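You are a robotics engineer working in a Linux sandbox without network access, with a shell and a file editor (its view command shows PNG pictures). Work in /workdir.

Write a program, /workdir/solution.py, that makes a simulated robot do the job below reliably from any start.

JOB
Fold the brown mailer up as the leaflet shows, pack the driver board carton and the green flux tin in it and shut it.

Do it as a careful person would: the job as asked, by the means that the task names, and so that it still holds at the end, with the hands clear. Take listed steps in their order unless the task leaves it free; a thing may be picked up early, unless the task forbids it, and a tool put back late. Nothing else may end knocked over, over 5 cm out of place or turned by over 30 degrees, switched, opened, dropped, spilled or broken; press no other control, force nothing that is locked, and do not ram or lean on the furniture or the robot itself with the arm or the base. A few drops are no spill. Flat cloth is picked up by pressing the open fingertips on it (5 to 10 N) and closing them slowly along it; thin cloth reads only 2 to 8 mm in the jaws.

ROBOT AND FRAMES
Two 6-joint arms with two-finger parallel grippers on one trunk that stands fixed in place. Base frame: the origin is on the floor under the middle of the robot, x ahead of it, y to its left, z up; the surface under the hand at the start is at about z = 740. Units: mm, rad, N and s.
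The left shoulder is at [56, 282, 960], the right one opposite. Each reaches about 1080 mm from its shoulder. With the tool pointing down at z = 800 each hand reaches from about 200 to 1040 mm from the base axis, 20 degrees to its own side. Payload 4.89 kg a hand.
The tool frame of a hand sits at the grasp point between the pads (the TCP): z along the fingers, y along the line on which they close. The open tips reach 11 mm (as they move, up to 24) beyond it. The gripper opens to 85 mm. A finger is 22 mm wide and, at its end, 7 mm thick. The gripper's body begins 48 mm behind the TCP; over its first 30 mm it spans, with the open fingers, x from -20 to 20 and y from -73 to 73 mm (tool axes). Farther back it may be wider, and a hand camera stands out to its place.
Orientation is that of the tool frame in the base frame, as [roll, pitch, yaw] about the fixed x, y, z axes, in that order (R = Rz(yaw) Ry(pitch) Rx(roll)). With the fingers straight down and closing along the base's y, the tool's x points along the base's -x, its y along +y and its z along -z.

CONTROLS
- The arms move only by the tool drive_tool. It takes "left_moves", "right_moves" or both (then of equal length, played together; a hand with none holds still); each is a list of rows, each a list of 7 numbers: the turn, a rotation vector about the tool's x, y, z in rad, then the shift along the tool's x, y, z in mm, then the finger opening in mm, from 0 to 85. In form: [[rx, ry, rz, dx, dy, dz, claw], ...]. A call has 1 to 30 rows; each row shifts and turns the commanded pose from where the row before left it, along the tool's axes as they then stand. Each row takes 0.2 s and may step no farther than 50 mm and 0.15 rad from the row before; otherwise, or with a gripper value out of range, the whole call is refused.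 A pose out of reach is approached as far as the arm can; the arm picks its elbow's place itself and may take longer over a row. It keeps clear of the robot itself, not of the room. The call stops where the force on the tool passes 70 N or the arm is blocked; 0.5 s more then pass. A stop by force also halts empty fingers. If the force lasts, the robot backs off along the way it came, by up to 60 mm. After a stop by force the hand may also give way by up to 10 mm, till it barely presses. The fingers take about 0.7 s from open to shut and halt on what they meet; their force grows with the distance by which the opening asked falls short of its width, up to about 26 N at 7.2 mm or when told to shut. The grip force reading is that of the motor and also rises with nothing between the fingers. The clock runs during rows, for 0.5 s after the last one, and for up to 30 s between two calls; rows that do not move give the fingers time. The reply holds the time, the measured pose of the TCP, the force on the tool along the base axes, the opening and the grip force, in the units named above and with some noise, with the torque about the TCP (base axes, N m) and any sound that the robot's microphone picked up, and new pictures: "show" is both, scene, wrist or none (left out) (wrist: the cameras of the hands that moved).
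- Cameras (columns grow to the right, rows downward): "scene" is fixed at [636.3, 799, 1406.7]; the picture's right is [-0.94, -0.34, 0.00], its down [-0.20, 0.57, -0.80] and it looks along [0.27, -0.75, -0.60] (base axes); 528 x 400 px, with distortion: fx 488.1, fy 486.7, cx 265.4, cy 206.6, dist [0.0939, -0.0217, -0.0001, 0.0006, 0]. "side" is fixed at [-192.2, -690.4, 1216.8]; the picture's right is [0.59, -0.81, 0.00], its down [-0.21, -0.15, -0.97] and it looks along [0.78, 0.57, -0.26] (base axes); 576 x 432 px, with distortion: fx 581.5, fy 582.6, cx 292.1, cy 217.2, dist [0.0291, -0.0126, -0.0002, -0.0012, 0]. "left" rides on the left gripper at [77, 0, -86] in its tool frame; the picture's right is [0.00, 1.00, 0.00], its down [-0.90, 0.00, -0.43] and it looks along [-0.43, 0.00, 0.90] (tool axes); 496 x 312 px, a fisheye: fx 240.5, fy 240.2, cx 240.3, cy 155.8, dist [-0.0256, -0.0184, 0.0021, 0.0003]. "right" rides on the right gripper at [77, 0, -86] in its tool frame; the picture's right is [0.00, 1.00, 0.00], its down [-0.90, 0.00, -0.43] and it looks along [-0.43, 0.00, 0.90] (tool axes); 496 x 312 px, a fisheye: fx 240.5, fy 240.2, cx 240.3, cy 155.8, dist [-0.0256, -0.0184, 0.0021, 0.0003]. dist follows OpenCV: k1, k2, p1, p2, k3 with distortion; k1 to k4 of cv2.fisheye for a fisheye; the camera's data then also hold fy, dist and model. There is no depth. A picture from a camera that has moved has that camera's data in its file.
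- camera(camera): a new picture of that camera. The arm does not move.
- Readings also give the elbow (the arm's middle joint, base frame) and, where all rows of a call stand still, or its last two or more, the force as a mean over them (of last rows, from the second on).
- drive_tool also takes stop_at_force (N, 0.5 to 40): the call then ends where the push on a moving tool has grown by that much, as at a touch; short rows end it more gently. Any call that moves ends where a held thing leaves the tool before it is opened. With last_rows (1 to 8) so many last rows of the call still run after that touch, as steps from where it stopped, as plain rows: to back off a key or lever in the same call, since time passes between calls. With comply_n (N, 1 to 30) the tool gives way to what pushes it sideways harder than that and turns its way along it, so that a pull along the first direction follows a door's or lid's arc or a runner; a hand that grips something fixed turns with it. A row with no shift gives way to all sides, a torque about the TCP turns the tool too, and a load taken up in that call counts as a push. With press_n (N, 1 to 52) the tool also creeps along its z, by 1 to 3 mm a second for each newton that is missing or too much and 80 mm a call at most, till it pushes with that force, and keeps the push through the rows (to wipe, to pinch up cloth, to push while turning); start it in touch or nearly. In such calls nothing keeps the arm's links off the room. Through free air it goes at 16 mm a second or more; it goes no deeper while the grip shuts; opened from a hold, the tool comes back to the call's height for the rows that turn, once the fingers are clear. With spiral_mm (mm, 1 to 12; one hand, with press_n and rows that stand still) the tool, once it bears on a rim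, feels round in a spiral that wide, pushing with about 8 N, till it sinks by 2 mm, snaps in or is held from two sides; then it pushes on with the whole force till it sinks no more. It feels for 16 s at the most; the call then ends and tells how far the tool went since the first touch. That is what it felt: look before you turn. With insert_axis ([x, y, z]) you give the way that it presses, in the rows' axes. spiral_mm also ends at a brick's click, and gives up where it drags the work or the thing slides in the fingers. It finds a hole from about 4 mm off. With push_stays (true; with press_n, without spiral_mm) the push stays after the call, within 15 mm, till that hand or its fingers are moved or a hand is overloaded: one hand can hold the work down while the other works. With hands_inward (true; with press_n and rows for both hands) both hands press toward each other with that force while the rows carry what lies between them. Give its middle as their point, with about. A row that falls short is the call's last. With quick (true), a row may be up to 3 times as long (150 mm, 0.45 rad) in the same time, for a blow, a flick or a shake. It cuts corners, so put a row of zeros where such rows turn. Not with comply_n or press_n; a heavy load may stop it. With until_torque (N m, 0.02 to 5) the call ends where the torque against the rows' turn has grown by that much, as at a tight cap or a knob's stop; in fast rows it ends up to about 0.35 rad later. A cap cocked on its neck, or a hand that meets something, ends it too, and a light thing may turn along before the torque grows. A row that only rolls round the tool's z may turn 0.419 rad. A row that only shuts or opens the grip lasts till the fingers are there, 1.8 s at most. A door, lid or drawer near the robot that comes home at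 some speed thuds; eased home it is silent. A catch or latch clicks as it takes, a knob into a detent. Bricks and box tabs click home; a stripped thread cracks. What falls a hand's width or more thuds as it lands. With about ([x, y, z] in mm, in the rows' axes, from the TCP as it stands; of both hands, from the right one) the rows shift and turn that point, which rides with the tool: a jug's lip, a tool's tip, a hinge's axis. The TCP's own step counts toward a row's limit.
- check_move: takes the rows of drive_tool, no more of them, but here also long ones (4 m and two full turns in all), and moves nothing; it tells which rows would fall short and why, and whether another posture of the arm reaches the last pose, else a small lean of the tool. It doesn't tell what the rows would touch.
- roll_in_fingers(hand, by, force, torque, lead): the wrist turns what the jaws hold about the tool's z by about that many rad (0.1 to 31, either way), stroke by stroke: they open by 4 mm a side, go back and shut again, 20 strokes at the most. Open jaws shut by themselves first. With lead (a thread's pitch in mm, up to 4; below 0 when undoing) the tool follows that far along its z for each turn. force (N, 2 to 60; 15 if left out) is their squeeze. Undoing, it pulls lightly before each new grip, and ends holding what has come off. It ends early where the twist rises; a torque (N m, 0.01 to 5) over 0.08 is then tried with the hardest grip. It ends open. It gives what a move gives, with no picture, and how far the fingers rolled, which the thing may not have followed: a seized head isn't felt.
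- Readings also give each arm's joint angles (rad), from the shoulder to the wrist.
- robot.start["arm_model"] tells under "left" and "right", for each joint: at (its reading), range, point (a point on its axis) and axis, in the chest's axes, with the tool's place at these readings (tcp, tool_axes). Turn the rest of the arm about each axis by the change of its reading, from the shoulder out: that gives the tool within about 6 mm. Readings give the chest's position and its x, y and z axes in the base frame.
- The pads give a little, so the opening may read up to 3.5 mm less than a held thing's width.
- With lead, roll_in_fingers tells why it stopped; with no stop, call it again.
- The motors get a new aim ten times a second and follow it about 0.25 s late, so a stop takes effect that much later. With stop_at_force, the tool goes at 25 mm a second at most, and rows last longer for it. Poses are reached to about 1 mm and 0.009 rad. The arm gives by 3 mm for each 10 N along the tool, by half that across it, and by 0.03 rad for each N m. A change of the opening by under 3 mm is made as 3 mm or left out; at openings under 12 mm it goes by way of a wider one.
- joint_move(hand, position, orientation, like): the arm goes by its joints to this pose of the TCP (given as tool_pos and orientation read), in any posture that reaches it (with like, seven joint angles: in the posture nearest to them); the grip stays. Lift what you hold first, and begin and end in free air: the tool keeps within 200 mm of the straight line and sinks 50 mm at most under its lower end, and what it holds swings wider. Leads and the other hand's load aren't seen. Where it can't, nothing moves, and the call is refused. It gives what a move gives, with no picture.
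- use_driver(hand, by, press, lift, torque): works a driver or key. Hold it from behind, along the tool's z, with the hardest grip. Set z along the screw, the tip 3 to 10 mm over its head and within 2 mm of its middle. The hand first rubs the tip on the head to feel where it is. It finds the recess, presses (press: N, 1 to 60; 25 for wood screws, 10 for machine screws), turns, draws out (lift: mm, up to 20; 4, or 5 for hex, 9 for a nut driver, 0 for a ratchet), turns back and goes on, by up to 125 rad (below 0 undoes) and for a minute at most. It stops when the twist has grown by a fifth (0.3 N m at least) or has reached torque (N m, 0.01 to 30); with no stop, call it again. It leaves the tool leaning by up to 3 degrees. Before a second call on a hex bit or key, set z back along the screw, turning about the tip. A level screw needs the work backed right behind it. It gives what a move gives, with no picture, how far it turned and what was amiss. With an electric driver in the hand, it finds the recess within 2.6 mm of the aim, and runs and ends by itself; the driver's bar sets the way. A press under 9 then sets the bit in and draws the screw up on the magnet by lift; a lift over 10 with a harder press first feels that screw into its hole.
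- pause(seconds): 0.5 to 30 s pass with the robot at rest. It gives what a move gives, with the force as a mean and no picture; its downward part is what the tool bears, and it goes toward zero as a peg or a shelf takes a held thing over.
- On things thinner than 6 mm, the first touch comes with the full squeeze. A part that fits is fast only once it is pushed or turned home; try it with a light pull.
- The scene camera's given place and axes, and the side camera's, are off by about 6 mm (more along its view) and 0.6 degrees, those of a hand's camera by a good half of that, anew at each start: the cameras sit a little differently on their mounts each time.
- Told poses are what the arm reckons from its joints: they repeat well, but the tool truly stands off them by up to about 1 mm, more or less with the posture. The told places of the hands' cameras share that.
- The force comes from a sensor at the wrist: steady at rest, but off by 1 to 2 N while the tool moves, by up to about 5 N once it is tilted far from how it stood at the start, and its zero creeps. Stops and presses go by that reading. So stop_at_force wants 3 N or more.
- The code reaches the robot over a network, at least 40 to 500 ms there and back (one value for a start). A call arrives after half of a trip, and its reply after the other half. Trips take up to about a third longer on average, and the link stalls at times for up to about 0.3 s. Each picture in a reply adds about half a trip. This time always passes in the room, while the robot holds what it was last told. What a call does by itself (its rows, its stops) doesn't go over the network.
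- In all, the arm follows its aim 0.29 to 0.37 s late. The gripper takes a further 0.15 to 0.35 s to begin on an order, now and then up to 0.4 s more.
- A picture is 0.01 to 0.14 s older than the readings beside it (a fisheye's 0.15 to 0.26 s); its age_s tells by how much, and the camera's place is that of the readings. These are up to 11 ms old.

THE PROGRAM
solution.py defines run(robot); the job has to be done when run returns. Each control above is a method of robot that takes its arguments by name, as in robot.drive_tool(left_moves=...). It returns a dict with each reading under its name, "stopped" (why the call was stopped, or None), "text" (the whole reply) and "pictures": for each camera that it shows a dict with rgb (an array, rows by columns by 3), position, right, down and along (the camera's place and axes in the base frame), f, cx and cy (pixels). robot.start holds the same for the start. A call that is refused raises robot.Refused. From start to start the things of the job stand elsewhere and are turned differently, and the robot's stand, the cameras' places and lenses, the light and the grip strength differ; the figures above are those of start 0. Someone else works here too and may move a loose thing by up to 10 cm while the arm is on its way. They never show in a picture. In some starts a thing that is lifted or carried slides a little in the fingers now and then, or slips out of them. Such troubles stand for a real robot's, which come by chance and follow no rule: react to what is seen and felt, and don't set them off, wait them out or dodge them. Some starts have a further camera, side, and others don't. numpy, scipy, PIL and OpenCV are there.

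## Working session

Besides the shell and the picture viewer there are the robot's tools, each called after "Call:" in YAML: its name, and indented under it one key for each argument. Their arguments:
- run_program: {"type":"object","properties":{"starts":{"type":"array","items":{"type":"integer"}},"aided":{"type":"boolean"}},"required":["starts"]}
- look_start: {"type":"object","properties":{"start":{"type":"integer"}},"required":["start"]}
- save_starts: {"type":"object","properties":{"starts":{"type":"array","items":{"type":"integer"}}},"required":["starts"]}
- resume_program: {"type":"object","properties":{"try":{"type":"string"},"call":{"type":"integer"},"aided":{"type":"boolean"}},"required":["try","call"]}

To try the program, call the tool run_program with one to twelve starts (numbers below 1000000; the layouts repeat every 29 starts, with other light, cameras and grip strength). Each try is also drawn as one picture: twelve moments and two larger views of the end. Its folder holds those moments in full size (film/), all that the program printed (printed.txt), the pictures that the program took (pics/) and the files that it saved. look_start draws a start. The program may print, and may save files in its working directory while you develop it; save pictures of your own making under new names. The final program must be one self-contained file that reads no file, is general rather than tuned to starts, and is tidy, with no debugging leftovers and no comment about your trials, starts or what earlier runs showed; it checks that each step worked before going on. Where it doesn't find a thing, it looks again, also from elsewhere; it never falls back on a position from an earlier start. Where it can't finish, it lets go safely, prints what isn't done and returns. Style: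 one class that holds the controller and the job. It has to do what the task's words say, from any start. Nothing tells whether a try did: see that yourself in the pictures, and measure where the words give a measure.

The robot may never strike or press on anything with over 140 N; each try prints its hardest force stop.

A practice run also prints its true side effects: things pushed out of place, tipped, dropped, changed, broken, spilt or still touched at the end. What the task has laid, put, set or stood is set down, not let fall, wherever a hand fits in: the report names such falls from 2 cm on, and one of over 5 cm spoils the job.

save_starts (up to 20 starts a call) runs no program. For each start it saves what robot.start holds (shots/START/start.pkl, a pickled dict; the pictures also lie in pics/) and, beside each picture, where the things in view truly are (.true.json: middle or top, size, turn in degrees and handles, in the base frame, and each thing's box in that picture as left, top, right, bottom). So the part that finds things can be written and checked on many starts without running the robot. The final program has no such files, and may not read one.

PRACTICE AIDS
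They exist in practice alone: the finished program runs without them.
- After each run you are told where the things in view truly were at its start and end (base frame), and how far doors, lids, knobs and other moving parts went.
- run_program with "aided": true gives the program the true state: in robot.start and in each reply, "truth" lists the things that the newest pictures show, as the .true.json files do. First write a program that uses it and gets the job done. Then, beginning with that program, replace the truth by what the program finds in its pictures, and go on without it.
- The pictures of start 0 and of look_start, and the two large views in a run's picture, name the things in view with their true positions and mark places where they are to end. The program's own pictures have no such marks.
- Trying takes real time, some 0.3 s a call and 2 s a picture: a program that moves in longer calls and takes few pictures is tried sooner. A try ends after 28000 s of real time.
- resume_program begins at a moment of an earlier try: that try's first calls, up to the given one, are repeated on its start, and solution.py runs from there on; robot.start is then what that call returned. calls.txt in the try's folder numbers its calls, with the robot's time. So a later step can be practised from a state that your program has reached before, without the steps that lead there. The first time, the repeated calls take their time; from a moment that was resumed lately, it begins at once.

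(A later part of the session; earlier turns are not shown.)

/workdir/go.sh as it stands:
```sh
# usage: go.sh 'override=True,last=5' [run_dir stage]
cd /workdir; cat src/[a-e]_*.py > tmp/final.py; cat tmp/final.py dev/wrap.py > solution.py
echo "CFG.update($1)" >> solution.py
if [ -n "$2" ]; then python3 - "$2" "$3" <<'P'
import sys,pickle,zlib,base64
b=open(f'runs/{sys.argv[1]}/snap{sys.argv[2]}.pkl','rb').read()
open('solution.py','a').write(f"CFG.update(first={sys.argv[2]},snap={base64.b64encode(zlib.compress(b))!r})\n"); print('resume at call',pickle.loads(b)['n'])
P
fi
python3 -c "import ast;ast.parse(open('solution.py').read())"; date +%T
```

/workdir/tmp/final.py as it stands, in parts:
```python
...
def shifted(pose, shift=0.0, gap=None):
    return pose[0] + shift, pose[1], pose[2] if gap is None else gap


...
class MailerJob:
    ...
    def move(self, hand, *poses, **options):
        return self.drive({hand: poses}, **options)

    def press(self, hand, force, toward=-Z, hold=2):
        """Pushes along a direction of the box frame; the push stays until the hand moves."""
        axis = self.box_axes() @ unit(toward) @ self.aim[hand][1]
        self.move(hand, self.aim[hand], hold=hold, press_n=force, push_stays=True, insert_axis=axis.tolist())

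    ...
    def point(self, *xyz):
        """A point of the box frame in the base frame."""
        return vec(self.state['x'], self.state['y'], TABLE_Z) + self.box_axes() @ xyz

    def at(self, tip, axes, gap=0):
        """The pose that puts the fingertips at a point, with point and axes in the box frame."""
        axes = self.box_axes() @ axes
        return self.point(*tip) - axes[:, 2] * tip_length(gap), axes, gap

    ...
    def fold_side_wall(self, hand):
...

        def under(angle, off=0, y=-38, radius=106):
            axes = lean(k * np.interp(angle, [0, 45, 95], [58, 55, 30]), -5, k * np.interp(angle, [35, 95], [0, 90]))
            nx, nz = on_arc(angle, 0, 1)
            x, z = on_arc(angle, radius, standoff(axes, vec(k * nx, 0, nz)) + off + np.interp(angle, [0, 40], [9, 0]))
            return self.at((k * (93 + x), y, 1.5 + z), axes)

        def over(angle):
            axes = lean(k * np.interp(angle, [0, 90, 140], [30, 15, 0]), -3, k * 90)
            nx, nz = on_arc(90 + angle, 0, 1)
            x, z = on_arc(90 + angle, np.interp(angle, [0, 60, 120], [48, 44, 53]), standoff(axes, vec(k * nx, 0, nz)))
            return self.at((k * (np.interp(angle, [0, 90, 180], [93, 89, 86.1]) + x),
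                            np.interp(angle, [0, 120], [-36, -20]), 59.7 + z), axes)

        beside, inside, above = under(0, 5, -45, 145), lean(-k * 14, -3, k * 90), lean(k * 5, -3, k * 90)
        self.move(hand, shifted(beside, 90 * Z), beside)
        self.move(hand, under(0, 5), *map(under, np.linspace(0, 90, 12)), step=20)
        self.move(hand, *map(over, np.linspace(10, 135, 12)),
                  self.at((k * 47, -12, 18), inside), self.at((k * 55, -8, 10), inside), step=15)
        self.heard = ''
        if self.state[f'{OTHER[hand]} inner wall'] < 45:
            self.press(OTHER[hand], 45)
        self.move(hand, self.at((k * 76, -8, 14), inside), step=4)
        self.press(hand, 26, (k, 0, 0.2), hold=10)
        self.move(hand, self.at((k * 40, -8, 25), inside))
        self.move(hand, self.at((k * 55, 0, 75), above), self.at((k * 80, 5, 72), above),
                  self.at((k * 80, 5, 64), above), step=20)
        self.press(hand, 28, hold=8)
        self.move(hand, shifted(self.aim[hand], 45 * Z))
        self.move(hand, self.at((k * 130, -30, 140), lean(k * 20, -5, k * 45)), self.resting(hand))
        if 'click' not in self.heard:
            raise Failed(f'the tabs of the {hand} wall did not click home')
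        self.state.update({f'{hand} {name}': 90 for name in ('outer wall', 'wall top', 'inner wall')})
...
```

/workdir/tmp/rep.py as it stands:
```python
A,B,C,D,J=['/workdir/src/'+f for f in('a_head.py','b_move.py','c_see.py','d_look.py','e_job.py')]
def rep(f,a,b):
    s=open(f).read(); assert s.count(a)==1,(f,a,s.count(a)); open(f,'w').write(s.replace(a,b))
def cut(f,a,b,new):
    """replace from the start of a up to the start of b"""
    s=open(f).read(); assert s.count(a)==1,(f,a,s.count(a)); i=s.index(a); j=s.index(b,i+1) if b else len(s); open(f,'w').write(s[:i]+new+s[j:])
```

```bash
cd /workdir; awk '/^## 2/{p=1} p' runs/036_start13/log.txt | cut -c1-190 | head -90
```

```text
## 2 raise_back_wall call 38 85s
  39 93s raise_back_wall:842 L(-98 241 19)g0F(1 1 0) R(30 -95 16)g0F(-5 2 3) box(1 0 2)0.2   
  40 94s raise_back_wall:846 LF(1 1 1) R(30 -95 -6)g0F(-5 2 5) box(1 -6 16)0.2 t20   
  41 96s raise_back_wall:847 L(-56 241 18)g0F(1 1 0) RF(-6 2 5) box(1 -6 16)0.2 t19   
  42 97s raise_back_wall:848 LF(0 1 -0) R(30 -95 25)g0F(-5 3 2) box(2 -4 9)-0.8 t9   
  43 100s pin:342 LF(1 1 -0) R(76 -23 17)g0F(-5 2 3) box(2 -5 9)-0.8 t9   
  44 101s pin:343 LF(0 2 -1) R(76 -22 13)g0F(-3 1 24) box(2 -3 1)-0.8 bw=9 l=7  
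  45 107s raise_back_wall:850 L(-57 72 193)g0F(1 2 0) RF(-2 1 29) box(3 -2 1)-1.8 bw=83 l=9  
  46 111s raise_back_wall:851 L(36 36 44)g0F(-0 1 2) RF(-2 1 29) box(3 -2 1)-1.8 bw=120  
  47 114s raise_back_wall:853 L(36 23 34)g0F(-1 7 4) RF(-2 1 29) box(3 -2 1)-1.8 bw=139 lbe=-9 rbe=-9  
  48 118s raise_back_wall:854 L(-129 68 301)g0F(0 1 -0) RF(-3 1 29) box(3 -2 1)-1.8 bw=73 lbe=-9  
  49 120s raise_back_wall:855 LF(0 1 0) R(76 -23 34)g0F(-4 2 3) box(3 -2 1)-1.8 bw=73 lbe=-9  
  50 122s raise_back_wall:856 LF(0 0 0) R(189 -70 180)g0F(-2 0 0) box(3 -2 1)-1.8 bw=73  
  51 125s look:546 L(1 -31 335)g85F(0 0 0) RF(-1 1 1) box(3 -2 1)-1.8 bw=73  
# look 1.00 {'bw': 78} E=49 box(3 -2 1)-1.8 bw=73
## 3 crease_back_wall call 52 125s
  53 127s pin:342 LF(0 -0 0) R(151 -19 12)g0F(-2 1 1) box(0 0 1)0.0   
  54 129s pin:343 LF(0 0 -0) R(151 -19 6)g0F(0 -3 26) box(0 0 2)0.0   
  55 133s crease_back_wall:865 L(37 84 47)g0F(1 1 0) RF(1 -5 36) box(0 0 2)0.0 bw=83  
  56 136s crease_back_wall:866 L(36 22 35)g0F(-1 8 10) RF(-1 -4 36) box(-1 -3 2)1.0 bw=140 lbe=-5 rbe=-5  
  57 141s crease_back_wall:867 L(36 17 27)g0F(-0 5 18) RF(-0 -3 35) box(-1 -3 1)1.0 bw=150 lbe=-34 rbe=-34  
  58 146s crease_back_wall:868 L(-129 68 301)g0F(0 1 -0) RF(-2 -1 34) box(-1 -3 2)1.0 bw=86 lbe=-34 rbe=-14  
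  59 147s withdraw:319 LF(0 1 0) R(193 -23 57)g0F(-1 1 0) box(1 -3 2)1.0 bw=86 lbe=-14 rbe=-14  
  60 149s withdraw:321 LF(0 0 0) R(190 -70 181)g0F(-1 1 1) box(1 -3 2)1.0 bw=86 lbe=-14 rbe=-14  
  61 152s look:546 L(1 -32 335)g85F(-0 0 0) RF(-2 1 0) box(1 -3 2)1.0 lbe=-14 rbe=-14  
# look 1.00 {'bw': 89} E=47 box(1 -3 2)1.0 lbe=-14 rbe=-14
## 4 fold_front_wall call 62 152s
  63 155s fold_front_wall:887 L(-79 -52 190)g0F(0 0 1) R(55 -98 -24)g0F(-5 2 3) box(0 0 2)0.0 lbe=-14 rbe=-14  
  64 158s pin:342 L(-64 30 13)g0F(0 0 0) RF(-5 2 3) box(0 0 2)0.0 lbe=-14 rbe=-14  
  65 160s pin:343 L(-64 30 6)g0F(0 -5 24) RF(-5 2 3) box(0 0 1)0.0 lbe=-14 rbe=-14  
  66 164s fold_front_wall:889 LF(3 -2 33) R(54 -24 34)g0F(-0 -7 6) box(1 4 1)2.0 fw=140 lfe=-9 lbe=-14 rfe=-9 rbe=-14  
  67 169s fold_front_wall:890 LF(4 -1 35) R(54 -17 26)g0F(-1 -3 10) box(1 5 1)2.0 fw=152 lfe=-46 lbe=-14 rfe=-46 rbe=-14  
  68 173s fold_front_wall:891 LF(3 -2 36) R(190 -71 181)g0F(-1 -0 1) box(1 5 1)2.0 fw=86 lfe=-21 lbe=-14 rfe=-21 rbe=-14  
  69 175s fold_front_wall:893 L(-80 -40 174)g0F(1 0 -0) RF(-1 0 0) box(1 4 1)2.0 fw=86 lfe=-21 lbe=-14 rfe=-21 rbe=-14  
  70 177s look:546 L(1 -30 335)g85F(-0 -0 -0) RF(-1 0 0) box(1 4 1)2.0 lbe=-14 rbe=-14  
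# look 1.00 {'fw': 89} E=44 box(1 4 1)2.0 lbe=-14 rbe=-14
## 5 pull_to_edge call 71 177s
  72 181s pull_to_edge:912 L(-30 -60 30)g50F(0 0 -0) RF(-2 0 1) box(0 0 1)0.0 lbe=-14 rbe=-14  
  73 184s pull_to_edge:913 L(-31 -57 30)g3F(1 -0 0) RF(-1 0 1) box(0 0 2)0.0 lbe=-14 rbe=-14  
  74 185s carry:903 L(-31 -57 30)g3F(0 1 0) RF(-2 1 1) box(-0 -0 2)0.0 lbe=-14 rbe=-14  
  75 187s pull_to_edge:915 L(-31 -57 30)g30F(0 1 0) RF(-2 0 1) box(-0 -0 1)0.0 lbe=-14 rbe=-14  
  76 190s pull_to_edge:916 L(-61 -40 130)g30F(1 0 -0) RF(-2 0 1) box(-0 -0 1)0.0 lbe=-14 rbe=-14  
  77 193s look:546 L(-0 -29 334)g85F(0 -0 0) RF(-2 0 1) box(-0 -0 1)0.0 lbe=-14 rbe=-14  
# look 1.00 {} E=26 box(-0 -0 1)0.0 lbe=-14 rbe=-14
## 6 fold_ears_right call 78 193s
  79 196s pin:342 L(-31 0 12)g0F(1 0 1) RF(-1 0 1) box(0 0 1)0.0 lbe=-14 rbe=-14  
  80 197s pin:343 L(-31 0 6)g0F(2 -6 30) RF(-2 0 1) box(0 0 1)0.0 lbe=-14 rbe=-14  
  81 199s fold_ears:931 LF(1 -4 29) R(102 -103 18)g0F(-2 1 1) box(0 0 1)0.0 lbe=-14 rbe=-14  
  82 206s fold_ears:932 LF(1 -4 29) R(62 -28 17)g0F(-1 2 2) box(0 0 1)0.0 lbe=-14 rfe=149 rbe=-14  
  83 208s fold_ears:933 LF(1 -3 29) R(170 -60 71)g0F(-2 2 1) box(0 0 1)0.0 fw=82 lbe=-14 rfe=84 rbe=-14  
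  84 211s fold_ears:931 LF(2 -3 29) R(103 103 18)g0F(-1 1 1) box(0 0 1)0.0 fw=82 lbe=-14 rfe=84 rbe=-14  
  85 217s fold_ears:932 LF(1 -3 29) R(63 29 17)g0F(-0 1 2) box(0 0 1)0.0 fw=82 lbe=-14 rfe=84 rbe=149  
  86 219s fold_ears:933 LF(1 -3 29) R(171 60 72)g0F(-2 1 1) box(0 0 1)0.0 fw=82 bw=81 lbe=-14 rfe=84 rbe=82  
  87 221s fold_ears:935 LF(1 -2 28) R(190 -70 181)g0F(-1 1 0) box(0 0 1)0.0 fw=82 bw=81 lbe=-14 rfe=84 rbe=82  
  88 225s look:546 LF(2 -2 29) R(105 -7 253)g85F(1 0 1) box(0 0 1)0.0 fw=82 bw=81 lbe=-14 rfe=84 rbe=82  
# look 1.00 {'rfe': 90, 'rbe': 90} E=26 box(0 0 1)0.0 fw=82 bw=81 lbe=-14 rfe=84 rbe=82
  90 229s fold_ears:937 LF(2 -2 29) R(190 -70 182)g0F(-2 1 1) box(0 1 1)0.0 fw=82 bw=81 lbe=-14  
## 7 fold_side_wall_right call 90 229s
  91 231s fold_side_wall:960 LF(2 -4 29) R(238 -45 -27)g0F(-2 2 2) box(0 1 1)0.0 fw=82 bw=81 lbe=-14  
  92 236s fold_side_wall:961 LF(1 -3 29) R(105 -38 109)g0F(0 1 1) box(0 1 1)0.0 fw=82 bw=80 lbe=-14 rfe=88 rbe=88 row=85 rwt=6 riw=5  
  93 240s fold_side_wall:962 LF(2 -3 29) R(55 -8 12)g0F(-1 -1 3) box(0 1 1)0.0 fw=82 lbe=-14 rfe=89 rbe=89 row=88 rwt=76 riw=81  
  94 241s fold_side_wall:966 L(-31 1 6)g0F(4 -3 44) RF(-1 1 2) box(0 1 1)0.0 fw=82 lbe=-14 rfe=89 rbe=89 row=88 rwt=76 riw=81  
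  95 243s fold_side_wall:967 LF(4 -3 45) R(74 -9 16)g0F(-7 0 -0) box(0 1 1)0.0 fw=82 lbe=-14 rfe=90 rbe=90 row=90 rwt=70 riw=108  
  96 246s fold_side_wall:968 LF(11 -3 46) R(78 -9 16)g0F(-24 2 -7) box(2 1 1)-1.0 lbe=-14 rfe=90 rbe=90 row=90 rwt=68 riw=112  
  97 247s fold_side_wall:969 LF(9 -3 45) R(49 -7 25)g0F(0 0 2) box(3 1 1)-1.0 lbe=-14 rfe=89 rbe=89 row=86 rwt=56 riw=84  
  98 249s fold_side_wall:970 LF(9 -1 45) R(80 5 64)g0F(0 0 1) box(2 1 1)-1.0 lbe=-14 row=43 rwt=41 riw=62  
  99 252s fold_side_wall:972 LF(7 -3 44) R(79 5 21)g0F(1 -1 11) box(2 1 1)-1.0 lbe=-14 row=30 rwt=48 riw=78  
  100 253s fold_side_wall:973 LF(7 -3 44) R(80 5 59)g0F(0 0 0) box(2 1 1)-1.0 lbe=-14 row=40 rwt=41 riw=62  
  101 257s fold_side_wall:974 LF(7 -3 44) R(189 -69 180)g0F(-1 1 0) box(2 1 1)-1.0 lbe=-14 row=39 rwt=41 riw=62  
# FAILED Failed('the tabs of the right wall did not click home')
  102 258s withdraw:319 LF(6 -3 44) R(220 -81 255)g0F(-1 0 1) box(2 1 1)-1.0 lbe=-14 row=39 rwt=41 riw=62  
  103 260s withdraw:321 LF(7 -3 45) R(190 -70 180)g0F(-0 0 2) box(2 1 1)-1.0 lbe=-14 row=39 rwt=41 riw=62  
  104 261s withdraw:319 L(-72 -4 56)g0F(1 1 -0) RF(-1 -0 1) box(0 0 1)-1.0 lbe=-14 row=39 rwt=34 riw=52  
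  105 263s withdraw:321 L(-191 -69 180)g0F(1 1 0) RF(-1 0 2) box(0 0 1)-1.0 lbe=-14 row=40 rwt=34 riw=52  
  106 265s pin:342 L(-30 0 12)g0F(1 0 1) RF(-1 0 2) box(0 0 1)-1.0 lbe=-14 row=40 rwt=34 riw=52  
  107 266s pin:343 L(-30 1 6)g0F(4 -4 27) RF(-1 1 1) box(0 1 1)-1.0 lbe=-14 row=40 rwt=34 riw=52  
  108 269s fold_side_wall:960 LF(3 -6 30) R(238 -45 -29)g0F(-2 2 2) box(0 1 1)-1.0 lbe=-14 row=40 rwt=34 riw=52  
  109 274s fold_side_wall:961 LF(3 -5 30) R(104 -38 107)g0F(-0 1 2) box(0 1 1)-1.0 lbe=-14 row=40 rwt=34 riw=52  
  110 278s fold_side_wall:962 LF(4 -2 30) R(55 -7 9)g0F(0 1 1) box(0 1 1)-1.0 lbe=-14 row=40 rwt=34 riw=52  
  111 279s fold_side_wall:966 L(-30 1 6)g0F(5 -5 46) RF(-0 1 1) box(0 1 1)-1.0 lbe=-14 row=40 rwt=34 riw=52  
  112 281s fold_side_wall:967 LF(5 -5 46) R(76 -8 14)g0F(0 0 1) box(0 1 1)-1.0 lbe=-14 row=40 rwt=34 riw=52  
  113 284s fold_side_wall:968 LF(5 -5 46) R(131 -8 24)g0F(-0 -0 1) box(0 1 1)-1.0 fw=73 lbe=-14 rfe=66 row=26 rwt=31 riw=48  
  114 286s fold_side_wall:969 LF(5 -4 45) R(42 -8 25)g0F(-0 0 1) box(0 1 1)-1.0 fw=69 lbe=-14 row=39 rwt=32 riw=49  
  115 288s fold_side_wall:970 LF(4 -4 46) R(80 5 65)g0F(0 0 1) box(0 1 1)-1.0 fw=69 lbe=-13 row=39 rwt=32 riw=49  
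  116 290s fold_side_wall:972 LF(4 -4 46) R(80 5 16)g0F(-0 -0 2) box(0 1 1)-1.0 fw=69 lbe=-13 row=39 rwt=32 riw=49  
  117 292s fold_side_wall:973 LF(4 -3 45) R(80 5 59)g0F(0 -0 1) box(0 1 1)-1.0 fw=69 lbe=-13 row=39 rwt=32 riw=49  
  118 295s fold_side_wall:974 LF(4 -3 45) R(190 -71 181)g0F(-1 1 1) box(0 2 1)-1.0 fw=69 lbe=-13 row=39 rwt=32 riw=49  
# FAILED Failed('the tabs of the right wall did not click home')
  119 296s withdraw:319 LF(4 -3 45) R(220 -82 256)g0F(-1 0 1) box(-1 2 1)-1.0 fw=69 lbe=-13 row=39 rwt=32 riw=49  
  120 298s withdraw:321 LF(4 -3 45) R(190 -70 181)g0F(-1 0 2) box(-1 2 1)-1.0 fw=69 lbe=-13 row=39 rwt=32 riw=49  
```

```bash
cd /workdir && for n in 3 0 9 20 28 13; do echo == $n; grep -E "^# (look|FAILED)|STOP" runs/036_start$n/log.txt | cut -c1-170; done; sed -n '/def side_wall/,/^def /p;' dev/lib.py | head -60; grep -n "def " dev/lib.py
```

```text
== 3
# look 1.00 {'bw': 78} E=48 box(1 -3 1)-2.1 bw=72
# look 1.00 {'bw': 89} E=46 box(1 -3 2)1.0 lbe=-13 rbe=-13
# look 1.00 {'fw': 89} E=43 box(1 4 1)3.0 lfe=-16 lbe=-13 rfe=-16 rbe=-13
# look 1.00 {} E=26 box(-0 -0 1)0.0 lfe=-16 lbe=-13 rfe=-16 rbe=-13
# look 1.00 {'rfe': 90, 'rbe': 90} E=26 box(0 1 1)0.0 fw=81 bw=80 lfe=-16 lbe=-13 rfe=82 rbe=81
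# FAILED Failed('the tabs of the right wall did not click home')
# FAILED Failed('the tabs of the right wall did not click home')
  120 308s fold_side_wall:961 LF(2 2 4) R(205 -41 -29)g0F(-1 -4 1) box(-3 2 1)0.0 fw=71 lfe=-15 lbe=-13 row=39 rwt=28 riw=51  STOP row 4 (right hand): the force on the to
# FAILED Failed('stopped in row 4 (right hand): the force on the tool passed its limit at 70 N (the readings are from after the stop); the commanded pose is now the measu
== 0
# look 1.00 {'bw': 78} E=49 box(1 -1 1)-1.7 bw=74
# look 1.00 {'bw': 89} E=48 box(1 -2 2)1.0 lbe=-13 rbe=-13
# look 1.00 {'fw': 89} E=46 box(1 4 1)3.0 lbe=-13 rbe=-13
# look 1.00 {} E=26 box(0 0 1)0.0 lbe=-13 rbe=-13
# look 1.00 {'rfe': 90, 'rbe': 90} E=26 box(0 1 1)0.0 fw=83 bw=81 lbe=-13 rfe=83 rbe=83
# FAILED Failed('the tabs of the right wall did not click home')
# FAILED Failed('the tabs of the right wall did not click home')
# FAILED Failed('the tabs of the right wall did not click home')
== 9
  16 34s set_down:697 LF(0 0 -1) R(362 171 9)g48F(-3 -1 -0) box(-7 2 1)-0.1   STOP row 5 (right hand): the force on the tool changed by as much as was asked; the commande
# look 1.00 {'bw': 78} E=49 box(1 -2 1)-0.9 bw=74
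# look 1.00 {'bw': 89} E=47 box(2 -2 2)0.0 lbe=-16 rbe=-16
# look 1.00 {'fw': 89} E=45 box(-0 2 1)3.0 lbe=-16 rbe=-16
# look 1.00 {} E=26 box(-0 -0 1)0.0 lbe=-16 rbe=-16
# look 1.00 {'rfe': 90, 'rbe': 90} E=26 box(0 1 1)0.0 fw=81 bw=82 lbe=-16 rfe=84 rbe=81
# FAILED Failed('the tabs of the right wall did not click home')
  121 313s fold_side_wall:961 LF(1 1 5) R(208 -40 -30)g0F(-5 -6 -3) box(0 1 1)0.0 lbe=-16 row=40 rwt=32 riw=51  STOP row 4 (right hand): the force on the tool passed its 
# FAILED Failed('stopped in row 4 (right hand): the force on the tool passed its limit at 70 N (the readings are from after the stop); the commanded pose is now the measu
# FAILED Failed('the tabs of the right wall did not click home')
== 20
  16 33s set_down:697 LF(0 -1 -2) R(145 -292 7)g48F(0 -0 1) box(-3 3 1)0.7   STOP row 5 (right hand): the force on the tool changed by as much as was asked; the commanded
# look 1.00 {'bw': 78} E=51 box(3 -2 1)-0.9 bw=73
# look 1.00 {'bw': 89} E=49 box(2 -2 2)0.0 lbe=-12 rbe=-12
# look 1.00 {'fw': 89} E=47 box(-0 4 2)3.0 lbe=-12 rbe=-12
# look 1.00 {} E=26 box(-0 -0 1)0.0 lbe=-12 rbe=-12
# look 1.00 {'rfe': 90, 'rbe': 90} E=26 box(0 1 1)0.0 fw=82 lbe=-12 rfe=82 rbe=81
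# FAILED Failed('the tabs of the right wall did not click home')
# FAILED Failed('the tabs of the right wall did not click home')
# FAILED Failed('the tabs of the right wall did not click home')
== 28
  16 32s set_down:697 LF(-0 0 1) R(-221 -249 8)g50F(0 -1 1) box(3 -3 1)0.0   STOP row 5 (right hand): the force on the tool changed by as much as was asked; the commanded
# look 1.00 {'bw': 78} E=49 box(2 -2 1)-1.1 bw=72 lbe=-6
# look 1.00 {'bw': 89} E=47 box(0 -2 2)0.0 lbe=-31 rbe=-12
# look 1.00 {'fw': 89} E=45 box(2 4 1)3.0 lbe=-12 rbe=-12
# look 1.00 {} E=26 box(-1 1 1)0.0 lbe=-12 rbe=-12
# look 1.00 {'rfe': 90, 'rbe': 90} E=27 box(0 1 1)0.0 fw=82 bw=80 lbe=-12 rfe=82 rbe=82
  128 326s fold_side_wall:961 LF(-0 -2 2) R(210 -40 -29)g10F(-1 0 0) box(0 0 1)0.0 fw=82 bw=80 lbe=-12  STOP row 4 (right hand): the force on the tool passed its limit at
# FAILED Failed('stopped in row 4 (right hand): the force on the tool passed its limit at 70 N (the readings are from after the stop); the commanded pose is now the measu
# FAILED Failed('the tabs of the right wall did not click home')
# FAILED Failed('the tabs of the right wall did not click home')
== 13
# look 1.00 {'bw': 78} E=49 box(3 -2 1)-1.8 bw=73
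# look 1.00 {'bw': 89} E=47 box(1 -3 2)1.0 lbe=-14 rbe=-14
# look 1.00 {'fw': 89} E=44 box(1 4 1)2.0 lbe=-14 rbe=-14
# look 1.00 {} E=26 box(-0 -0 1)0.0 lbe=-14 rbe=-14
# look 1.00 {'rfe': 90, 'rbe': 90} E=26 box(0 0 1)0.0 fw=82 bw=81 lbe=-14 rfe=84 rbe=82
# FAILED Failed('the tabs of the right wall did not click home')
# FAILED Failed('the tabs of the right wall did not click home')
# FAILED Failed('the tabs of the right wall did not click home')
5:def V(*a): return np.array(a,float)
6:def unit(v): v=np.array(v,float); return v/np.linalg.norm(v)
7:def rot(axis,deg): return Rot.from_rotvec(unit(axis)*np.radians(deg)).as_matrix()
9:def axes(z,x):
11:def tipz(g): return np.sqrt(57.5**2-(g/2-5.7)**2)-33.0
14:    def __init__(s,r):
19:    def meas(s,h): return np.array(s.last[h+'_tool_pos']),Rot.from_euler('xyz',s.last[h+'_orientation']).as_matrix()
20:    def sync(s,h): s.cmd[h]=s.meas(h)
21:    def read(s,o):
28:    def setB(s):
30:    def W(s,p,R,off=(0,0,0),g=0):
34:    def out(s,*a):
36:    def log(s,tag='',hands=(L,Rr)):
53:    def move(s,left=None,right=None,step=40,turn=0.13,hold=0,tag=None,**kw):
88:    def rel(s,h,d,g=None,**kw):
90:    def pic(s,*cams):
93:    def wait(s,t,tag=None):
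96:    def press(s,h,n=25,tag='press'):
99:def cs(a): return np.cos(np.radians(a)),np.sin(np.radians(a))
100:def lean(out,a,cam=1):
105:def hand(d,cam):
108:def tilt(out,a): 
110:def touch(p,n,R,gap=1.5):
115:def az(a,lean_): return tilt(cs(a),lean_)
116:def polar(th,r,n):
118:def lean2(lx,ly,roll=0):
120:def off(R,n): return np.max(-(TIP@R.T)@n)+1.5
122:    def ready(s,h,z=150):
124:    def hold(s,h,x,y,R,n=25,pre=None,**kw):
128:    def lift(s,h,z=75):
130:    def see(s,tag='see'):
132:    def slide(s,h,dy):
135:    def back(s,first=True):
137:        def peg(a,x=-58):
139:        def on(a,r=44,x=35,lx=-18,n=0):
154:    def front(s):
155:        def peg(a,n=0):
165:    def ear(s,h,sy,top=152,t=2):
167:        def peg(a,n=0,r=38,z=16):
173:    def side(s,h,ln=14,first=True):
175:        def up(a,n=0,y=-38,r=106):
178:        def over(a,n=0):
194:    def pinch(s,h,ly=-26,y=-9):
198:    def flap(s,h,top=108):
200:        def at(a,g,d=0,r=24):
207:    def carry(s,h,x,y,yaw=-90):
210:    def wing(s,h,top=174,t=3):
212:        def peg(a,n=0,r=32,z=87):
219:    def letgo(s,h):
223:    def ledge(s,h,n=25):
226:    def shut(s,h,th=112,r=35):
228:        def pose(A,B):
230:        def vee(a,t,slack=0):
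```

```bash
cd /workdir && sed -n 135,200p dev/lib.py; grep -l click runs/*/log.txt runs/*/printed.txt 2>/dev/null | head -40
```

```text
    def back(s,first=True):
        S=hand(az(-73,66),-Z); P=lambda a:hand(az(180,55),V(0,*cs(min(a*1.2,90))))
        def peg(a,x=-58):
            u,z=polar(a,190,np.interp(a,[15,40,100],[44,29,15])); return s.W([x,56.5+u,z],P(a))
        def on(a,r=44,x=35,lx=-18,n=0):
            R=lean2(lx,np.interp(a,[90,125,160],[30,14,0]),90); c,sn=cs(a); u,z=polar(a,r,off(R,V(0,sn,-c))+n); return s.W([x,56.5+u,z],R)
        if first:
            s.move(left=[s.W([-150,150,120],lean2(-35,0,80)),s.W([-105,243,70],P(0)),s.W([-100,243,17],P(0))],right=[s.W([110,-140,150],hand(az(-60,35),-Y)),s.W([30,-95,60],S),s.W([30,-95,16],S)],tag='pre')
            s.move(right=s.W([30,-95,-7],S),step=6,tag='seesaw')
            s.move(left=s.W([-58,243,17],P(0)),step=15,tag='under')
            s.move(right=[s.W([30,-95,25],S),s.W([76,-23,45],S),s.W(touch((76,-23,3),Z,S,3),S)],step=14)
            s.press(Rr,25)
            s.move(left=[peg(a) for a in range(20,91,7)],tag='90')
        s.move(left=[peg(a) for a in np.linspace(97,132,5)]+[on(130,150,-30,-28),on(128,100,0,-20),on(126)],step=25,tag='slid')
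        s.move(left=[on(a) for a in np.linspace(131,152,5)],tag='152'); s.see()
        s.move(right=s.lift(Rr,15),tag='up')
        s.move(right=[s.W([110,-135,35],S),s.W([40,-140,-20],lean2(5,-65))],tag='out')
        s.move(left=[on(154),on(154,n=-10)],step=5,hold=18,tag='held')
        s.move(left=[on(150,n=3),on(125),on(100,n=5),on(90,110,n=30)]); s.see('back')
    def front(s):
        def peg(a,n=0):
            R=lean2(np.interp(a,[60,150],[5,20]),np.interp(a,[0,60,150],[-65,-58,-5])); c,sn=cs(a)
            u,z=polar(a,42,off(R,V(0,-sn,-c))+n+np.interp(a,[0,30],[8,0])); return s.W([40,-56.5-u,z],R)
        H=lean2(-10,-23)
        s.move(right=peg(0,4),left=[s.W([-130,130,230],lean2(-30,10,70)),s.W([-190,40,210],lean2(-30,-10,20)),s.W([-100,-20,170],H)],tag='pre')
        s.hold(L,-35,31,H)
        s.move(right=[peg(a) for a in np.linspace(5,146,17)],tag=146); s.see()
        s.move(left=[s.W([-42,8,75],H),s.W([-110,-10,150],lean2(-35,-10))])
        s.move(right=[peg(154),peg(154,-10)],step=5,hold=18,tag='held'); s.see()
        s.move(right=[peg(150,3),peg(125),peg(100,3),peg(85,20)]); s.see('front')
    def ear(s,h,sy,top=152,t=2):
        k=SIDE[h]
        def peg(a,n=0,r=38,z=16):
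            R=lean2(k*50,sy*np.interp(a,[0,90],[15,0])); c,sn=cs(a); n+=off(R,V(k*sn,sy*c,0))
            return s.W([k*(90+r*c+n*sn),sy*(58-r*sn+n*c),z],R)
        s.move(**{h:[peg(-25,10,85,70),peg(-25,10,75),peg(-25,8)]},tag='pre')
        s.move(**{h:[peg(a) for a in np.linspace(-20,top,15)]},hold=int(t*5),tag=top); s.see()
        s.move(**{h:[peg(a) for a in np.linspace(top-15,60,5)]+[peg(60,25,38,30),peg(60,60,38,70)]}); s.see('ear')
    def side(s,h,ln=14,first=True):
        k=SIDE[h]
        def up(a,n=0,y=-38,r=106):
            R=lean2(k*np.interp(a,[0,45,95],[58,55,30]),-5,k*np.interp(a,[35,95],[0,90])); c,sn=cs(a)
            u,z=polar(a,r,off(R,V(k*sn,0,-c))+n+np.interp(a,[0,40],[9,0])); return s.W([k*(93+u),y,z],R)
        def over(a,n=0):
            R=lean2(k*np.interp(a,[0,90,140],[30,15,0]),-3,k*90); c,sn=cs(a); n+=off(R,V(k*c,0,sn)); r=np.interp(a,[0,60,120],[48,44,53])
            return s.W([k*(np.interp(a,[0,90,180],[93,89,86.1])-r*sn+n*c),np.interp(a,[0,120],[-36,-20]),59.7+r*c+n*sn],R)
        if first:
            p,R,g=up(0,5,-45,145)
            s.move(**{h:[(p+Z*90,R,g),(p,R,g)]},tag='pre')
            s.move(**{h:[up(0,5)]+[up(a) for a in np.linspace(0,90,12)]},step=20,tag='90'); s.see()
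        R=lean2(-k*ln,-3,k*90)
        s.move(**{h:[over(a) for a in np.linspace(10,135,12)]+[s.W([k*47,-12,18],R),s.W([k*55,-8,10],R)]},step=15,tag='low'); s.see()
        s.move(**{h:s.W([k*76,-8,14],R)},step=4,tag='pre'); s.see()
        s.rel(h,[0,0,0],hold=10,press_n=26,push_stays=True,insert_axis=[float(x) for x in s.cmd[h][1].T@s.B[1]@unit([k,0,0.2])],tag='push'); s.see()
        s.move(**{h:s.W([k*40,-8,25],R)})
        R=lean2(k*5,-3,k*90)
        s.move(**{h:[s.W([k*55,0,75],R),s.W([k*80,5,72],R),s.W([k*80,5,64],R)]},step=20,tag='top')
        s.rel(h,[0,0,0],hold=8,press_n=28,tag='click'); s.see()
        s.rel(h,[0,0,40],tag='off'); s.see()
    def pinch(s,h,ly=-26,y=-9):
        k=SIDE[h]; R=lean2(0,ly)
        s.move(**{h:[s.W([k*89.5,y-38,110],R,g=45),s.W([k*89.5,y,29],R,g=45)]},tag='around')
        s.move(**{h:s.W([k*89.5,y,24],R,g=0)},hold=3,tag='pinch'); s.see()
    def flap(s,h,top=108):
        k=SIDE[h]; R0=lean2(k*40,0,-k*90); G=V(0,57.5,59.5)
        def at(a,g,d=0,r=24):
runs/020_start3/log.txt
runs/022_start3/log.txt
runs/023_start3/log.txt
runs/024_start3/log.txt
runs/035_start3/log.txt
runs/036_start0/log.txt
runs/036_start13/log.txt
runs/036_start20/log.txt
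runs/036_start28/log.txt
runs/036_start3/log.txt
runs/036_start9/log.txt
runs/035_start3/printed.txt
runs/036_start0/printed.txt
runs/036_start13/printed.txt
runs/036_start20/printed.txt
runs/036_start28/printed.txt
runs/036_start9/printed.txt
```

View /workdir/start0/pics/000_scene.png

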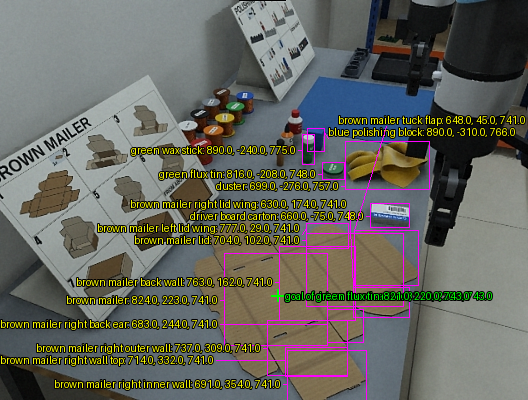

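```bash
cd /workdir && for n in 020 022 023 024; do echo == $n; cut -c1-260 runs/${n}_start3/log.txt | grep -B16 -A3 "click, click" | head -42; done | head -110
```

```text
== 020
== 022
[top] 178s LF(15 0 46) R(79.6 5.4 65.2)g0F(-0.4 -1.3 -0.4) |box(-1 0 1)0 bw=84 fw=84 lbe=-20 lfe=-6 rfe=90 riw=106 row=90 rwt=73
   NOTE heard: click, click
[8] 180s LF(15 1 45) R(78.9 6.2 60.7)g0F(-1.0 -2.9 7.4) heard=click, click |box(-1 0 1)0 bw=87 fw=87 lbe=-20 lfe=-6 rfe=90 riw=98 row=90 rwt=81
[see] 180s LF(15 1 45) RF(-1 -3 7) heard=click, click |box(-1 0 1)0 bw=87 fw=87 lbe=-20 lfe=-6 rfe=90 riw=98 row=90 rwt=81
[16] 183s LF(14 2 45) R(78.2 6.2 60.2)g0F(-0.0 -5.2 16.6) |box(-1 0 1)0 bw=87 fw=88 lbe=-20 lfe=-6 rfe=90 riw=95 row=90 rwt=86
[see] 183s LF(14 2 45) RF(-0 -5 17) |box(-1 0 1)0 bw=87 fw=88 lbe=-20 lfe=-6 rfe=90 riw=95 row=90 rwt=86
[26] 185s LF(13 3 44) R(77.9 6.4 59.4)g0F(-0.5 -6.2 25.8) |box(-2 0 1)0 bw=87 fw=88 lbe=-20 lfe=-6 l=-1 rfe=90 riw=87 row=90 rwt=94
== 023
== 024
[low] 239s L(-53.9 -8.8 10.5)g0F(0.5 -0.8 1.1) RF(-2 -1 -0) |box(0 1 2)0 bw=88 fw=88 lbe=90 lfe=90 liw=56 low=90 lwt=99 rbe=90 riw=88 row=90 rwt=93
[see] 239s LF(0 -1 1) RF(-2 -1 -0) |box(0 1 2)0 bw=88 fw=88 lbe=90 lfe=90 liw=56 low=90 lwt=99 rbe=90 riw=88 row=90 rwt=93
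[pre] 242s L(-71.9 -7.3 15.8)g0e(4 1 2)F(12.4 -2.5 2.0) RF(-13 -1 -0) |box(-4 1 2)0 bw=88 fw=88 lbe=89 lfe=89 liw=93 low=89 lwt=77 rbe=90 riw=88 row=90 rwt=93
[see] 242s LF(12 -3 2) RF(-13 -1 -0) |box(-4 1 2)0 bw=88 fw=88 lbe=89 lfe=89 liw=93 low=89 lwt=77 rbe=90 riw=88 row=90 rwt=93
[push] 245s L(-83.8 -8.4 18.0)g0F(23.9 -1.2 0.1) RF(-25 -0 -1) |box(-8 0 3)0 bw=88 fw=88 lbe=90 lfe=90 liw=107 low=90 lwt=73 rbe=90 riw=88 row=90 rwt=93
[see] 245s LF(24 -1 0) RF(-25 -0 -1) |box(-8 0 3)0 bw=88 fw=88 lbe=90 lfe=90 liw=107 low=90 lwt=73 rbe=90 riw=88 row=90 rwt=93
[top] 249s L(-79.9 4.8 64.2)g0F(0.0 0.7 0.0) RF(-1 -2 -0) |box(0 1 2)0 fw=88 lbe=90 lfe=90 liw=102 low=90 lwt=77 l=-1 rbe=90 riw=88 row=90 rwt=93
   NOTE heard: click, click
[click] 251s L(-78.1 5.1 60.5)g0F(-1.2 -8.8 27.4) RF(-2 -1 -0) heard=click, click |box(0 1 2)0 fw=89 lbe=90 lfe=90 liw=86 low=90 lwt=94 l=-1 rbe=90 riw=88 row=90 rwt=93
[see] 251s LF(-1 -9 27) RF(-2 -1 -0) heard=click, click |box(0 1 2)0 fw=89 lbe=90 lfe=90 liw=86 low=90 lwt=94 l=-1 rbe=90 riw=88 row=90 rwt=93
[off] 253s L(-78.2 5.3 88.9)g0F(-0.4 0.6 -0.6) RF(-1 -2 -1) |box(0 1 2)0 fw=89 lbe=90 lfe=90 liw=87 low=90 lwt=93 l=-1 rbe=90 riw=88 row=90 rwt=93
[see] 253s LF(-0 1 -1) RF(-1 -2 -1) |box(0 1 2)0 fw=89 lbe=90 lfe=90 liw=87 low=90 lwt=93 l=-1 rbe=90 riw=88 row=90 rwt=93
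```

```bash
cd /workdir && for n in 021 022 023; do echo == $n; ls runs | grep $n; cut -c1-220 runs/${n}_start3/log.txt | grep -v "^\[see" | head -30; done; echo; cut -c1-220 runs/024_start3/log.txt | grep -v "^\[see" | grep -B14 "^\[low" | head -40; grep -E "fold_side_wall:96[1-9]" runs/036_start{0,20,3}/log.txt | grep -v STOP | awk -F: '{c[$1]++; if(c[$1]<=6) print}' | cut -c17-190
```

```text
== 021
021_start3
[press] 157s L(-30.5 0.5 6.0)g0F(4.0 -3.7 45.9) RF(-1 -0 1) |box(0 0 1)0 bw=84 fw=84 lbe=-20 lfe=-6 rbe=89 rfe=89 riw=58 row=88 rwt=82
[low] 160s LF(4 -3 46) R(60.7 -8.9 9.4)g0F(-0.8 -2.3 0.1) |box(0 0 1)0 bw=84 fw=84 lbe=-20 lfe=-6 rbe=89 rfe=89 riw=75 row=89 rwt=88
[12] 162s LF(5 -3 46) R(67.1 -8.5 11.0)g0F(-9.2 -1.4 1.8) |box(0 0 1)0 bw=84 fw=84 lbe=-20 lfe=-6 rbe=89 rfe=89 riw=92 row=89 rwt=78
[20] 165s LF(6 -3 46) R(76.2 -8.9 12.0)g0F(-19.3 1.4 -0.1) |box(0 0 1)0 bw=84 fw=84 lbe=-20 lfe=-6 rbe=90 rfe=90 riw=108 row=90 rwt=72
[28] 168s LF(13 -1 46) R(78.9 -8.8 11.9)g0F(-26.6 1.1 -1.6) |box(3 -0 1)0 bw=84 fw=84 lbe=-20 lfe=-6 rbe=90 rfe=90 riw=108 row=90 rwt=73
[36] 171s LF(20 -0 47) R(82.1 -9.6 11.9)g0F(-34.7 1.6 -3.6) |box(6 -0 1)0 bw=84 fw=84 lbe=-20 lfe=-6 rbe=90 rfe=90 riw=108 row=90 rwt=73
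[off] 175s LF(17 0 46) R(61.2 -7.5 12.4)g0F(1.0 -0.8 -0.7) |box(6 -0 1)0 bw=84 fw=84 lbe=-20 lfe=-6 rbe=90 rfe=90 riw=106 row=90 rwt=73
== 022
022_start3
[top] 178s LF(15 0 46) R(79.6 5.4 65.2)g0F(-0.4 -1.3 -0.4) |box(-1 0 1)0 bw=84 fw=84 lbe=-20 lfe=-6 rfe=90 riw=106 row=90 rwt=73
   NOTE heard: click, click
[8] 180s LF(15 1 45) R(78.9 6.2 60.7)g0F(-1.0 -2.9 7.4) heard=click, click |box(-1 0 1)0 bw=87 fw=87 lbe=-20 lfe=-6 rfe=90 riw=98 row=90 rwt=81
[16] 183s LF(14 2 45) R(78.2 6.2 60.2)g0F(-0.0 -5.2 16.6) |box(-1 0 1)0 bw=87 fw=88 lbe=-20 lfe=-6 rfe=90 riw=95 row=90 rwt=86
[26] 185s LF(13 3 44) R(77.9 6.4 59.4)g0F(-0.5 -6.2 25.8) |box(-2 0 1)0 bw=87 fw=88 lbe=-20 lfe=-6 l=-1 rfe=90 riw=87 row=90 rwt=94
[40] 188s LF(13 4 43) R(77.6 6.8 59.1)g0F(0.6 -11.8 39.3) |box(-2 1 1)0 bw=87 fw=88 lbe=-20 lfe=-6 l=-1 rfe=90 riw=86 row=90 rwt=94
['stopped', 'text', 'clock', 'left_tool_pos', 'left_orientation', 'left_ft_force', 'left_mean force', 'left_still pressing with', 'left_moment', 'left_finger_gap', 'left_grasp_force', 'left_joint angles', 'left_elbow', '
_grasp_force: 12.3
right_joint angles: [0.557, 0.888, 0.0, 1.127, 2.061, 1.607, -1.018]
right_elbow: [336.1, -240.0, 1227.9]
right joints allow a turn about the tool's z of: [4.014, -1.92]
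chest position: [-1.5, -0.7, 960.0]
chest axes: [[1.0, 0.0, 0.002], [0.0, 1.0, 0.0007], [-0.002, -0.0007, 1.0]]
[off] 190s LF(12 1 45) R(80.1 7.4 72.8)g0F(-0.1 -1.0 -0.4) |box(-2 1 1)0 bw=88 fw=88 lbe=-20 lfe=-6 l=-2 rfe=90 riw=86 row=90 rwt=93
== 023
023_start3
[around] 202s LF(0 2 1) R(88.8 -5.6 22.1)g45F(-0.1 -1.9 0.4) |box(-7 -2 1)0 bw=88 fw=88 lfe=-6 l=-1 rbe=90 rfe=90 riw=86 row=90 rwt=93
[pinch] 204s LF(0 2 1) R(89.5 -5.6 13.5)g10F(0.2 -1.5 -0.8) |box(-1 -3 2)0 bw=88 fw=88 lfe=-6 l=-1 rbe=90 rfe=90 riw=88 row=90 rwt=93
[pre] 206s L(-114.2 -96.1 15.4)g0F(0.3 2.8 1.1) RF(-0 -2 -1) |box(0 0 2)0 bw=88 fw=88 lfe=-6 rbe=90 rfe=90 riw=88 row=90 rwt=93
[152] 212s L(-63.4 -27.7 15.9)g0F(0.9 3.6 0.1) RF(0 -3 -0) |box(0 0 2)1 fw=88 lbe=-20 lfe=149 rbe=90 rfe=90 riw=88 row=90 rwt=93
[ear] 215s LF(1 3 0) RF(-0 -2 0) |box(0 0 2)0 bw=88 fw=88 lfe=83 rbe=90 rfe=90 riw=88 row=90 rwt=93
[pre] 217s L(-115.0 96.6 15.9)g0F(2.5 3.5 0.1) RF(0 -1 -0) |box(0 1 2)0 bw=88 fw=88 lbe=-20 rbe=90 rfe=90 riw=88 row=90 rwt=93
[152] 223s L(-62.9 28.6 15.7)g0F(0.3 2.6 0.4) RF(0 -1 -1) |box(0 1 2)0 bw=88 fw=88 lbe=150 lfe=83 rbe=90 rfe=90 riw=88 row=90 rwt=93
[ear] 226s LF(2 3 0) RF(-0 -2 -1) |box(0 1 2)0 bw=88 fw=88 lbe=83 rbe=90 rfe=90 riw=88 row=90 rwt=93
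[pre] 230s L(-238.8 -44.9 -28.4)g0F(1.2 3.4 0.7) RF(-0 -1 -0) |box(0 1 2)0 bw=88 fw=88 l=-1 rbe=90 rfe=90 riw=88 row=90 rwt=93
[90] 235s L(-104.8 -38.0 107.4)g0F(-0.1 2.3 0.4) RF(1 -2 -0) |box(0 0 2)0 fw=88 lfe=89 liw=5 low=84 lwt=6 rbe=90 rfe=90 riw=88 row=90 rwt=93
[low] 239s L(-59.8 -8.9 11.6)g0e(2 -1 2)F(5.7 -3.3 6.0) RF(-6 0 -1) |box(-1 2 2)0 bw=88 fw=88 lbe=90 lfe=90 liw=61 low=89 lwt=98 rbe=90 rfe=90 riw=88 row=90 rwt=93
[push] 242s L(-67.9 -7.8 12.4)g0F(12.6 -2.6 6.0) RF(-14 -0 -1) |box(-4 2 1)-1 bw=88 fw=88 lbe=89 lfe=89 liw=80 low=89 lwt=86 rbe=90 rfe=90 riw=88 row=90 rwt=93
[top] 245s L(-80.5 5.0 63.5)g0F(0.3 1.1 0.8) RF(-1 -2 -1) |box(0 1 2)0 fw=88 lbe=83 lfe=83 liw=52 low=38 lwt=71 rbe=90 rfe=90 riw=88 row=90 rwt=93
[click] 248s L(-79.4 5.2 62.1)g0F(-2.5 -6.3 23.9) RF(-1 -1 -1) |box(0 1 2)0 fw=88 lbe=87 lfe=87 liw=59 low=40 lwt=65 rbe=90 rfe=90 riw=88 row=90 rwt=93
[off] 249s L(-78.8 6.0 91.9)g0F(0.0 0.7 -0.5) RF(-0 -2 -1) |box(0 1 2)0 fw=88 lbe=84 lfe=84 liw=40 lwt=54 l=-1 rbe=90 rfe=90 riw=88 row=90 rwt=93

[low] 239s L(-53.9 -8.8 10.5)g0F(0.5 -0.8 1.1) RF(-2 -1 -0) |box(0 1 2)0 bw=88 fw=88 lbe=90 lfe=90 liw=56 low=90 lwt=99 rbe=90 riw=88 row=90 rwt=93
log.txt:  128 362s fold_side_wall:961 LF(1 -4 31) R(105 -38 108)g0F(2 1 -0) box(-1 0 1)0.0 fw=82 bw=81 lbe=-13 rfe=88 rbe=88 row=84 rwt=6 riw=5  
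log.txt:  129 366s fold_side_wall:962 LF(2 -3 30) R(55 -8 11)g0F(-2 -1 1) box(-1 0 1)0.0 fw=82 lbe=-13 rfe=89 rbe=89 row=89 rwt=79 riw=79  
log.txt:  130 368s fold_side_wall:966 L(-31 1 6)g0F(3 -6 45) RF(-2 0 1) box(-1 0 1)0.0 fw=82 lbe=-13 rfe=89 rbe=89 row=88 rwt=78 riw=80  
log.txt:  131 370s fold_side_wall:967 LF(3 -6 44) R(75 -8 15)g0F(-7 0 -0) box(-1 0 1)0.0 fw=82 lbe=-13 rfe=90 rbe=90 row=90 rwt=70 riw=110  
log.txt:  132 373s fold_side_wall:968 LF(11 -5 46) R(77 -9 15)g0F(-23 3 -8) box(2 -0 1)0.0 fw=82 lbe=-13 rfe=90 rbe=90 row=90 rwt=69 riw=111  
log.txt:  133 375s fold_side_wall:969 LF(10 -4 45) R(49 -7 25)g0F(0 -0 1) box(2 -0 1)0.0 fw=82 lbe=-13 rfe=89 rbe=89 row=87 rwt=57 riw=84  
/log.txt:  116 303s fold_side_wall:961 LF(0 -6 30) R(106 -38 108)g0F(2 1 -0) box(0 0 1)0.0 fw=82 bw=80 lbe=-12 rfe=88 rbe=88 row=84 rwt=6 riw=5  
/log.txt:  117 307s fold_side_wall:962 LF(0 -6 30) R(56 -8 11)g0F(-2 -1 1) box(0 0 1)0.0 fw=82 lbe=-12 rfe=89 rbe=89 row=89 rwt=77 riw=82  
/log.txt:  118 309s fold_side_wall:966 L(-30 1 6)g0F(2 -8 45) RF(-2 0 0) box(0 0 1)0.0 fw=82 lbe=-12 rfe=89 rbe=89 row=89 rwt=76 riw=82  
/log.txt:  119 311s fold_side_wall:967 LF(2 -8 46) R(74 -9 15)g0F(-8 -1 -1) box(0 0 1)0.0 fw=82 lbe=-12 rfe=90 rbe=90 row=90 rwt=69 riw=110  
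/log.txt:  120 314s fold_side_wall:968 LF(8 -8 46) R(77 -9 16)g0F(-26 3 -7) box(2 -0 1)0.0 fw=82 lbe=-12 rfe=90 rbe=90 row=90 rwt=69 riw=111  
/log.txt:  121 315s fold_side_wall:969 LF(7 -7 46) R(49 -7 26)g0F(-0 0 1) box(2 -0 1)0.0 fw=82 lbe=-12 rfe=89 rbe=89 row=87 rwt=57 riw=84  
log.txt:  86 230s fold_side_wall:961 LF(3 0 29) R(106 -38 108)g0F(-1 -0 -1) box(-1 0 1)0.0 fw=81 bw=80 lfe=-15 lbe=-13 rfe=88 rbe=88 row=84 rwt=6 riw=5  
log.txt:  87 234s fold_side_wall:962 LF(3 1 29) R(55 -9 11)g0F(-0 -2 2) box(-1 0 1)0.0 fw=81 bw=81 lfe=-15 lbe=-13 rfe=89 rbe=89 row=89 rwt=68 riw=89  
log.txt:  88 235s fold_side_wall:966 L(-31 1 6)g0F(3 -4 45) RF(-0 -1 -0) box(-1 0 1)0.0 fw=81 bw=81 lfe=-15 lbe=-13 rfe=89 rbe=89 row=89 rwt=68 riw=91  
log.txt:  89 237s fold_side_wall:967 LF(4 -3 45) R(73 -10 14)g0F(-9 -0 -1) box(-1 1 1)0.0 bw=81 lfe=-15 lbe=-13 rfe=90 rbe=90 row=90 rwt=67 riw=110  
log.txt:  90 240s fold_side_wall:968 LF(12 -2 46) R(78 -10 14)g0F(-24 1 -7) box(2 1 1)0.0 lfe=-15 lbe=-13 rfe=90 rbe=90 row=90 rwt=64 riw=116  
log.txt:  91 242s fold_side_wall:969 LF(10 -0 45) R(49 -7 27)g0F(1 -2 0) box(2 1 1)0.0 lfe=-15 lbe=-13 rfe=89 rbe=89 row=86 rwt=50 riw=89  
```

```bash
cd /workdir && python3 - <<'P'
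import sys; sys.path.insert(0,'tmp')
from rep import *
rep(J,"""        def under(angle, off=0, y=-38, radius=106):
""","""        def under(angle, off=0, radius=106):
""")
rep(J,"""            return self.at((k * (93 + x), y, 1.5 + z), axes)

        def over""","""            y = np.interp(angle, [15, 45], [self.edge - 18 - self.point(k * (93 + radius), 0, 0)[0], -38])
            return self.at((k * (93 + x), y, 1.5 + z), axes)

        def over""")
rep(J,"under(0, 5, -45, 145)","under(0, 5, 145)")
rep(J,"""        self.press(hand, 26, (k, 0, 0.2), hold=10)
""","""        self.press(hand, 22, (k, 0, 0.2), hold=8)
        self.move(hand, shifted(self.aim[hand], -6 * Z), step=2)
        self.press(hand, 26, (k, 0, -0.4), hold=8)
""")
P
./go.sh 'override=True,last=9' 036_start13 7
```

```text
resume at call 90
15:06:44
```

```bash
cd /workdir && python3 - <<'P'
import sys; sys.path.insert(0,'tmp')
from rep import *
rep(J,"""        self.move(hand, shifted(self.aim[hand], -6 * Z), step=2)
""","")
P
./go.sh 'override=True,last=9' 036_start13 7
```

```text
resume at call 90
15:06:55
```

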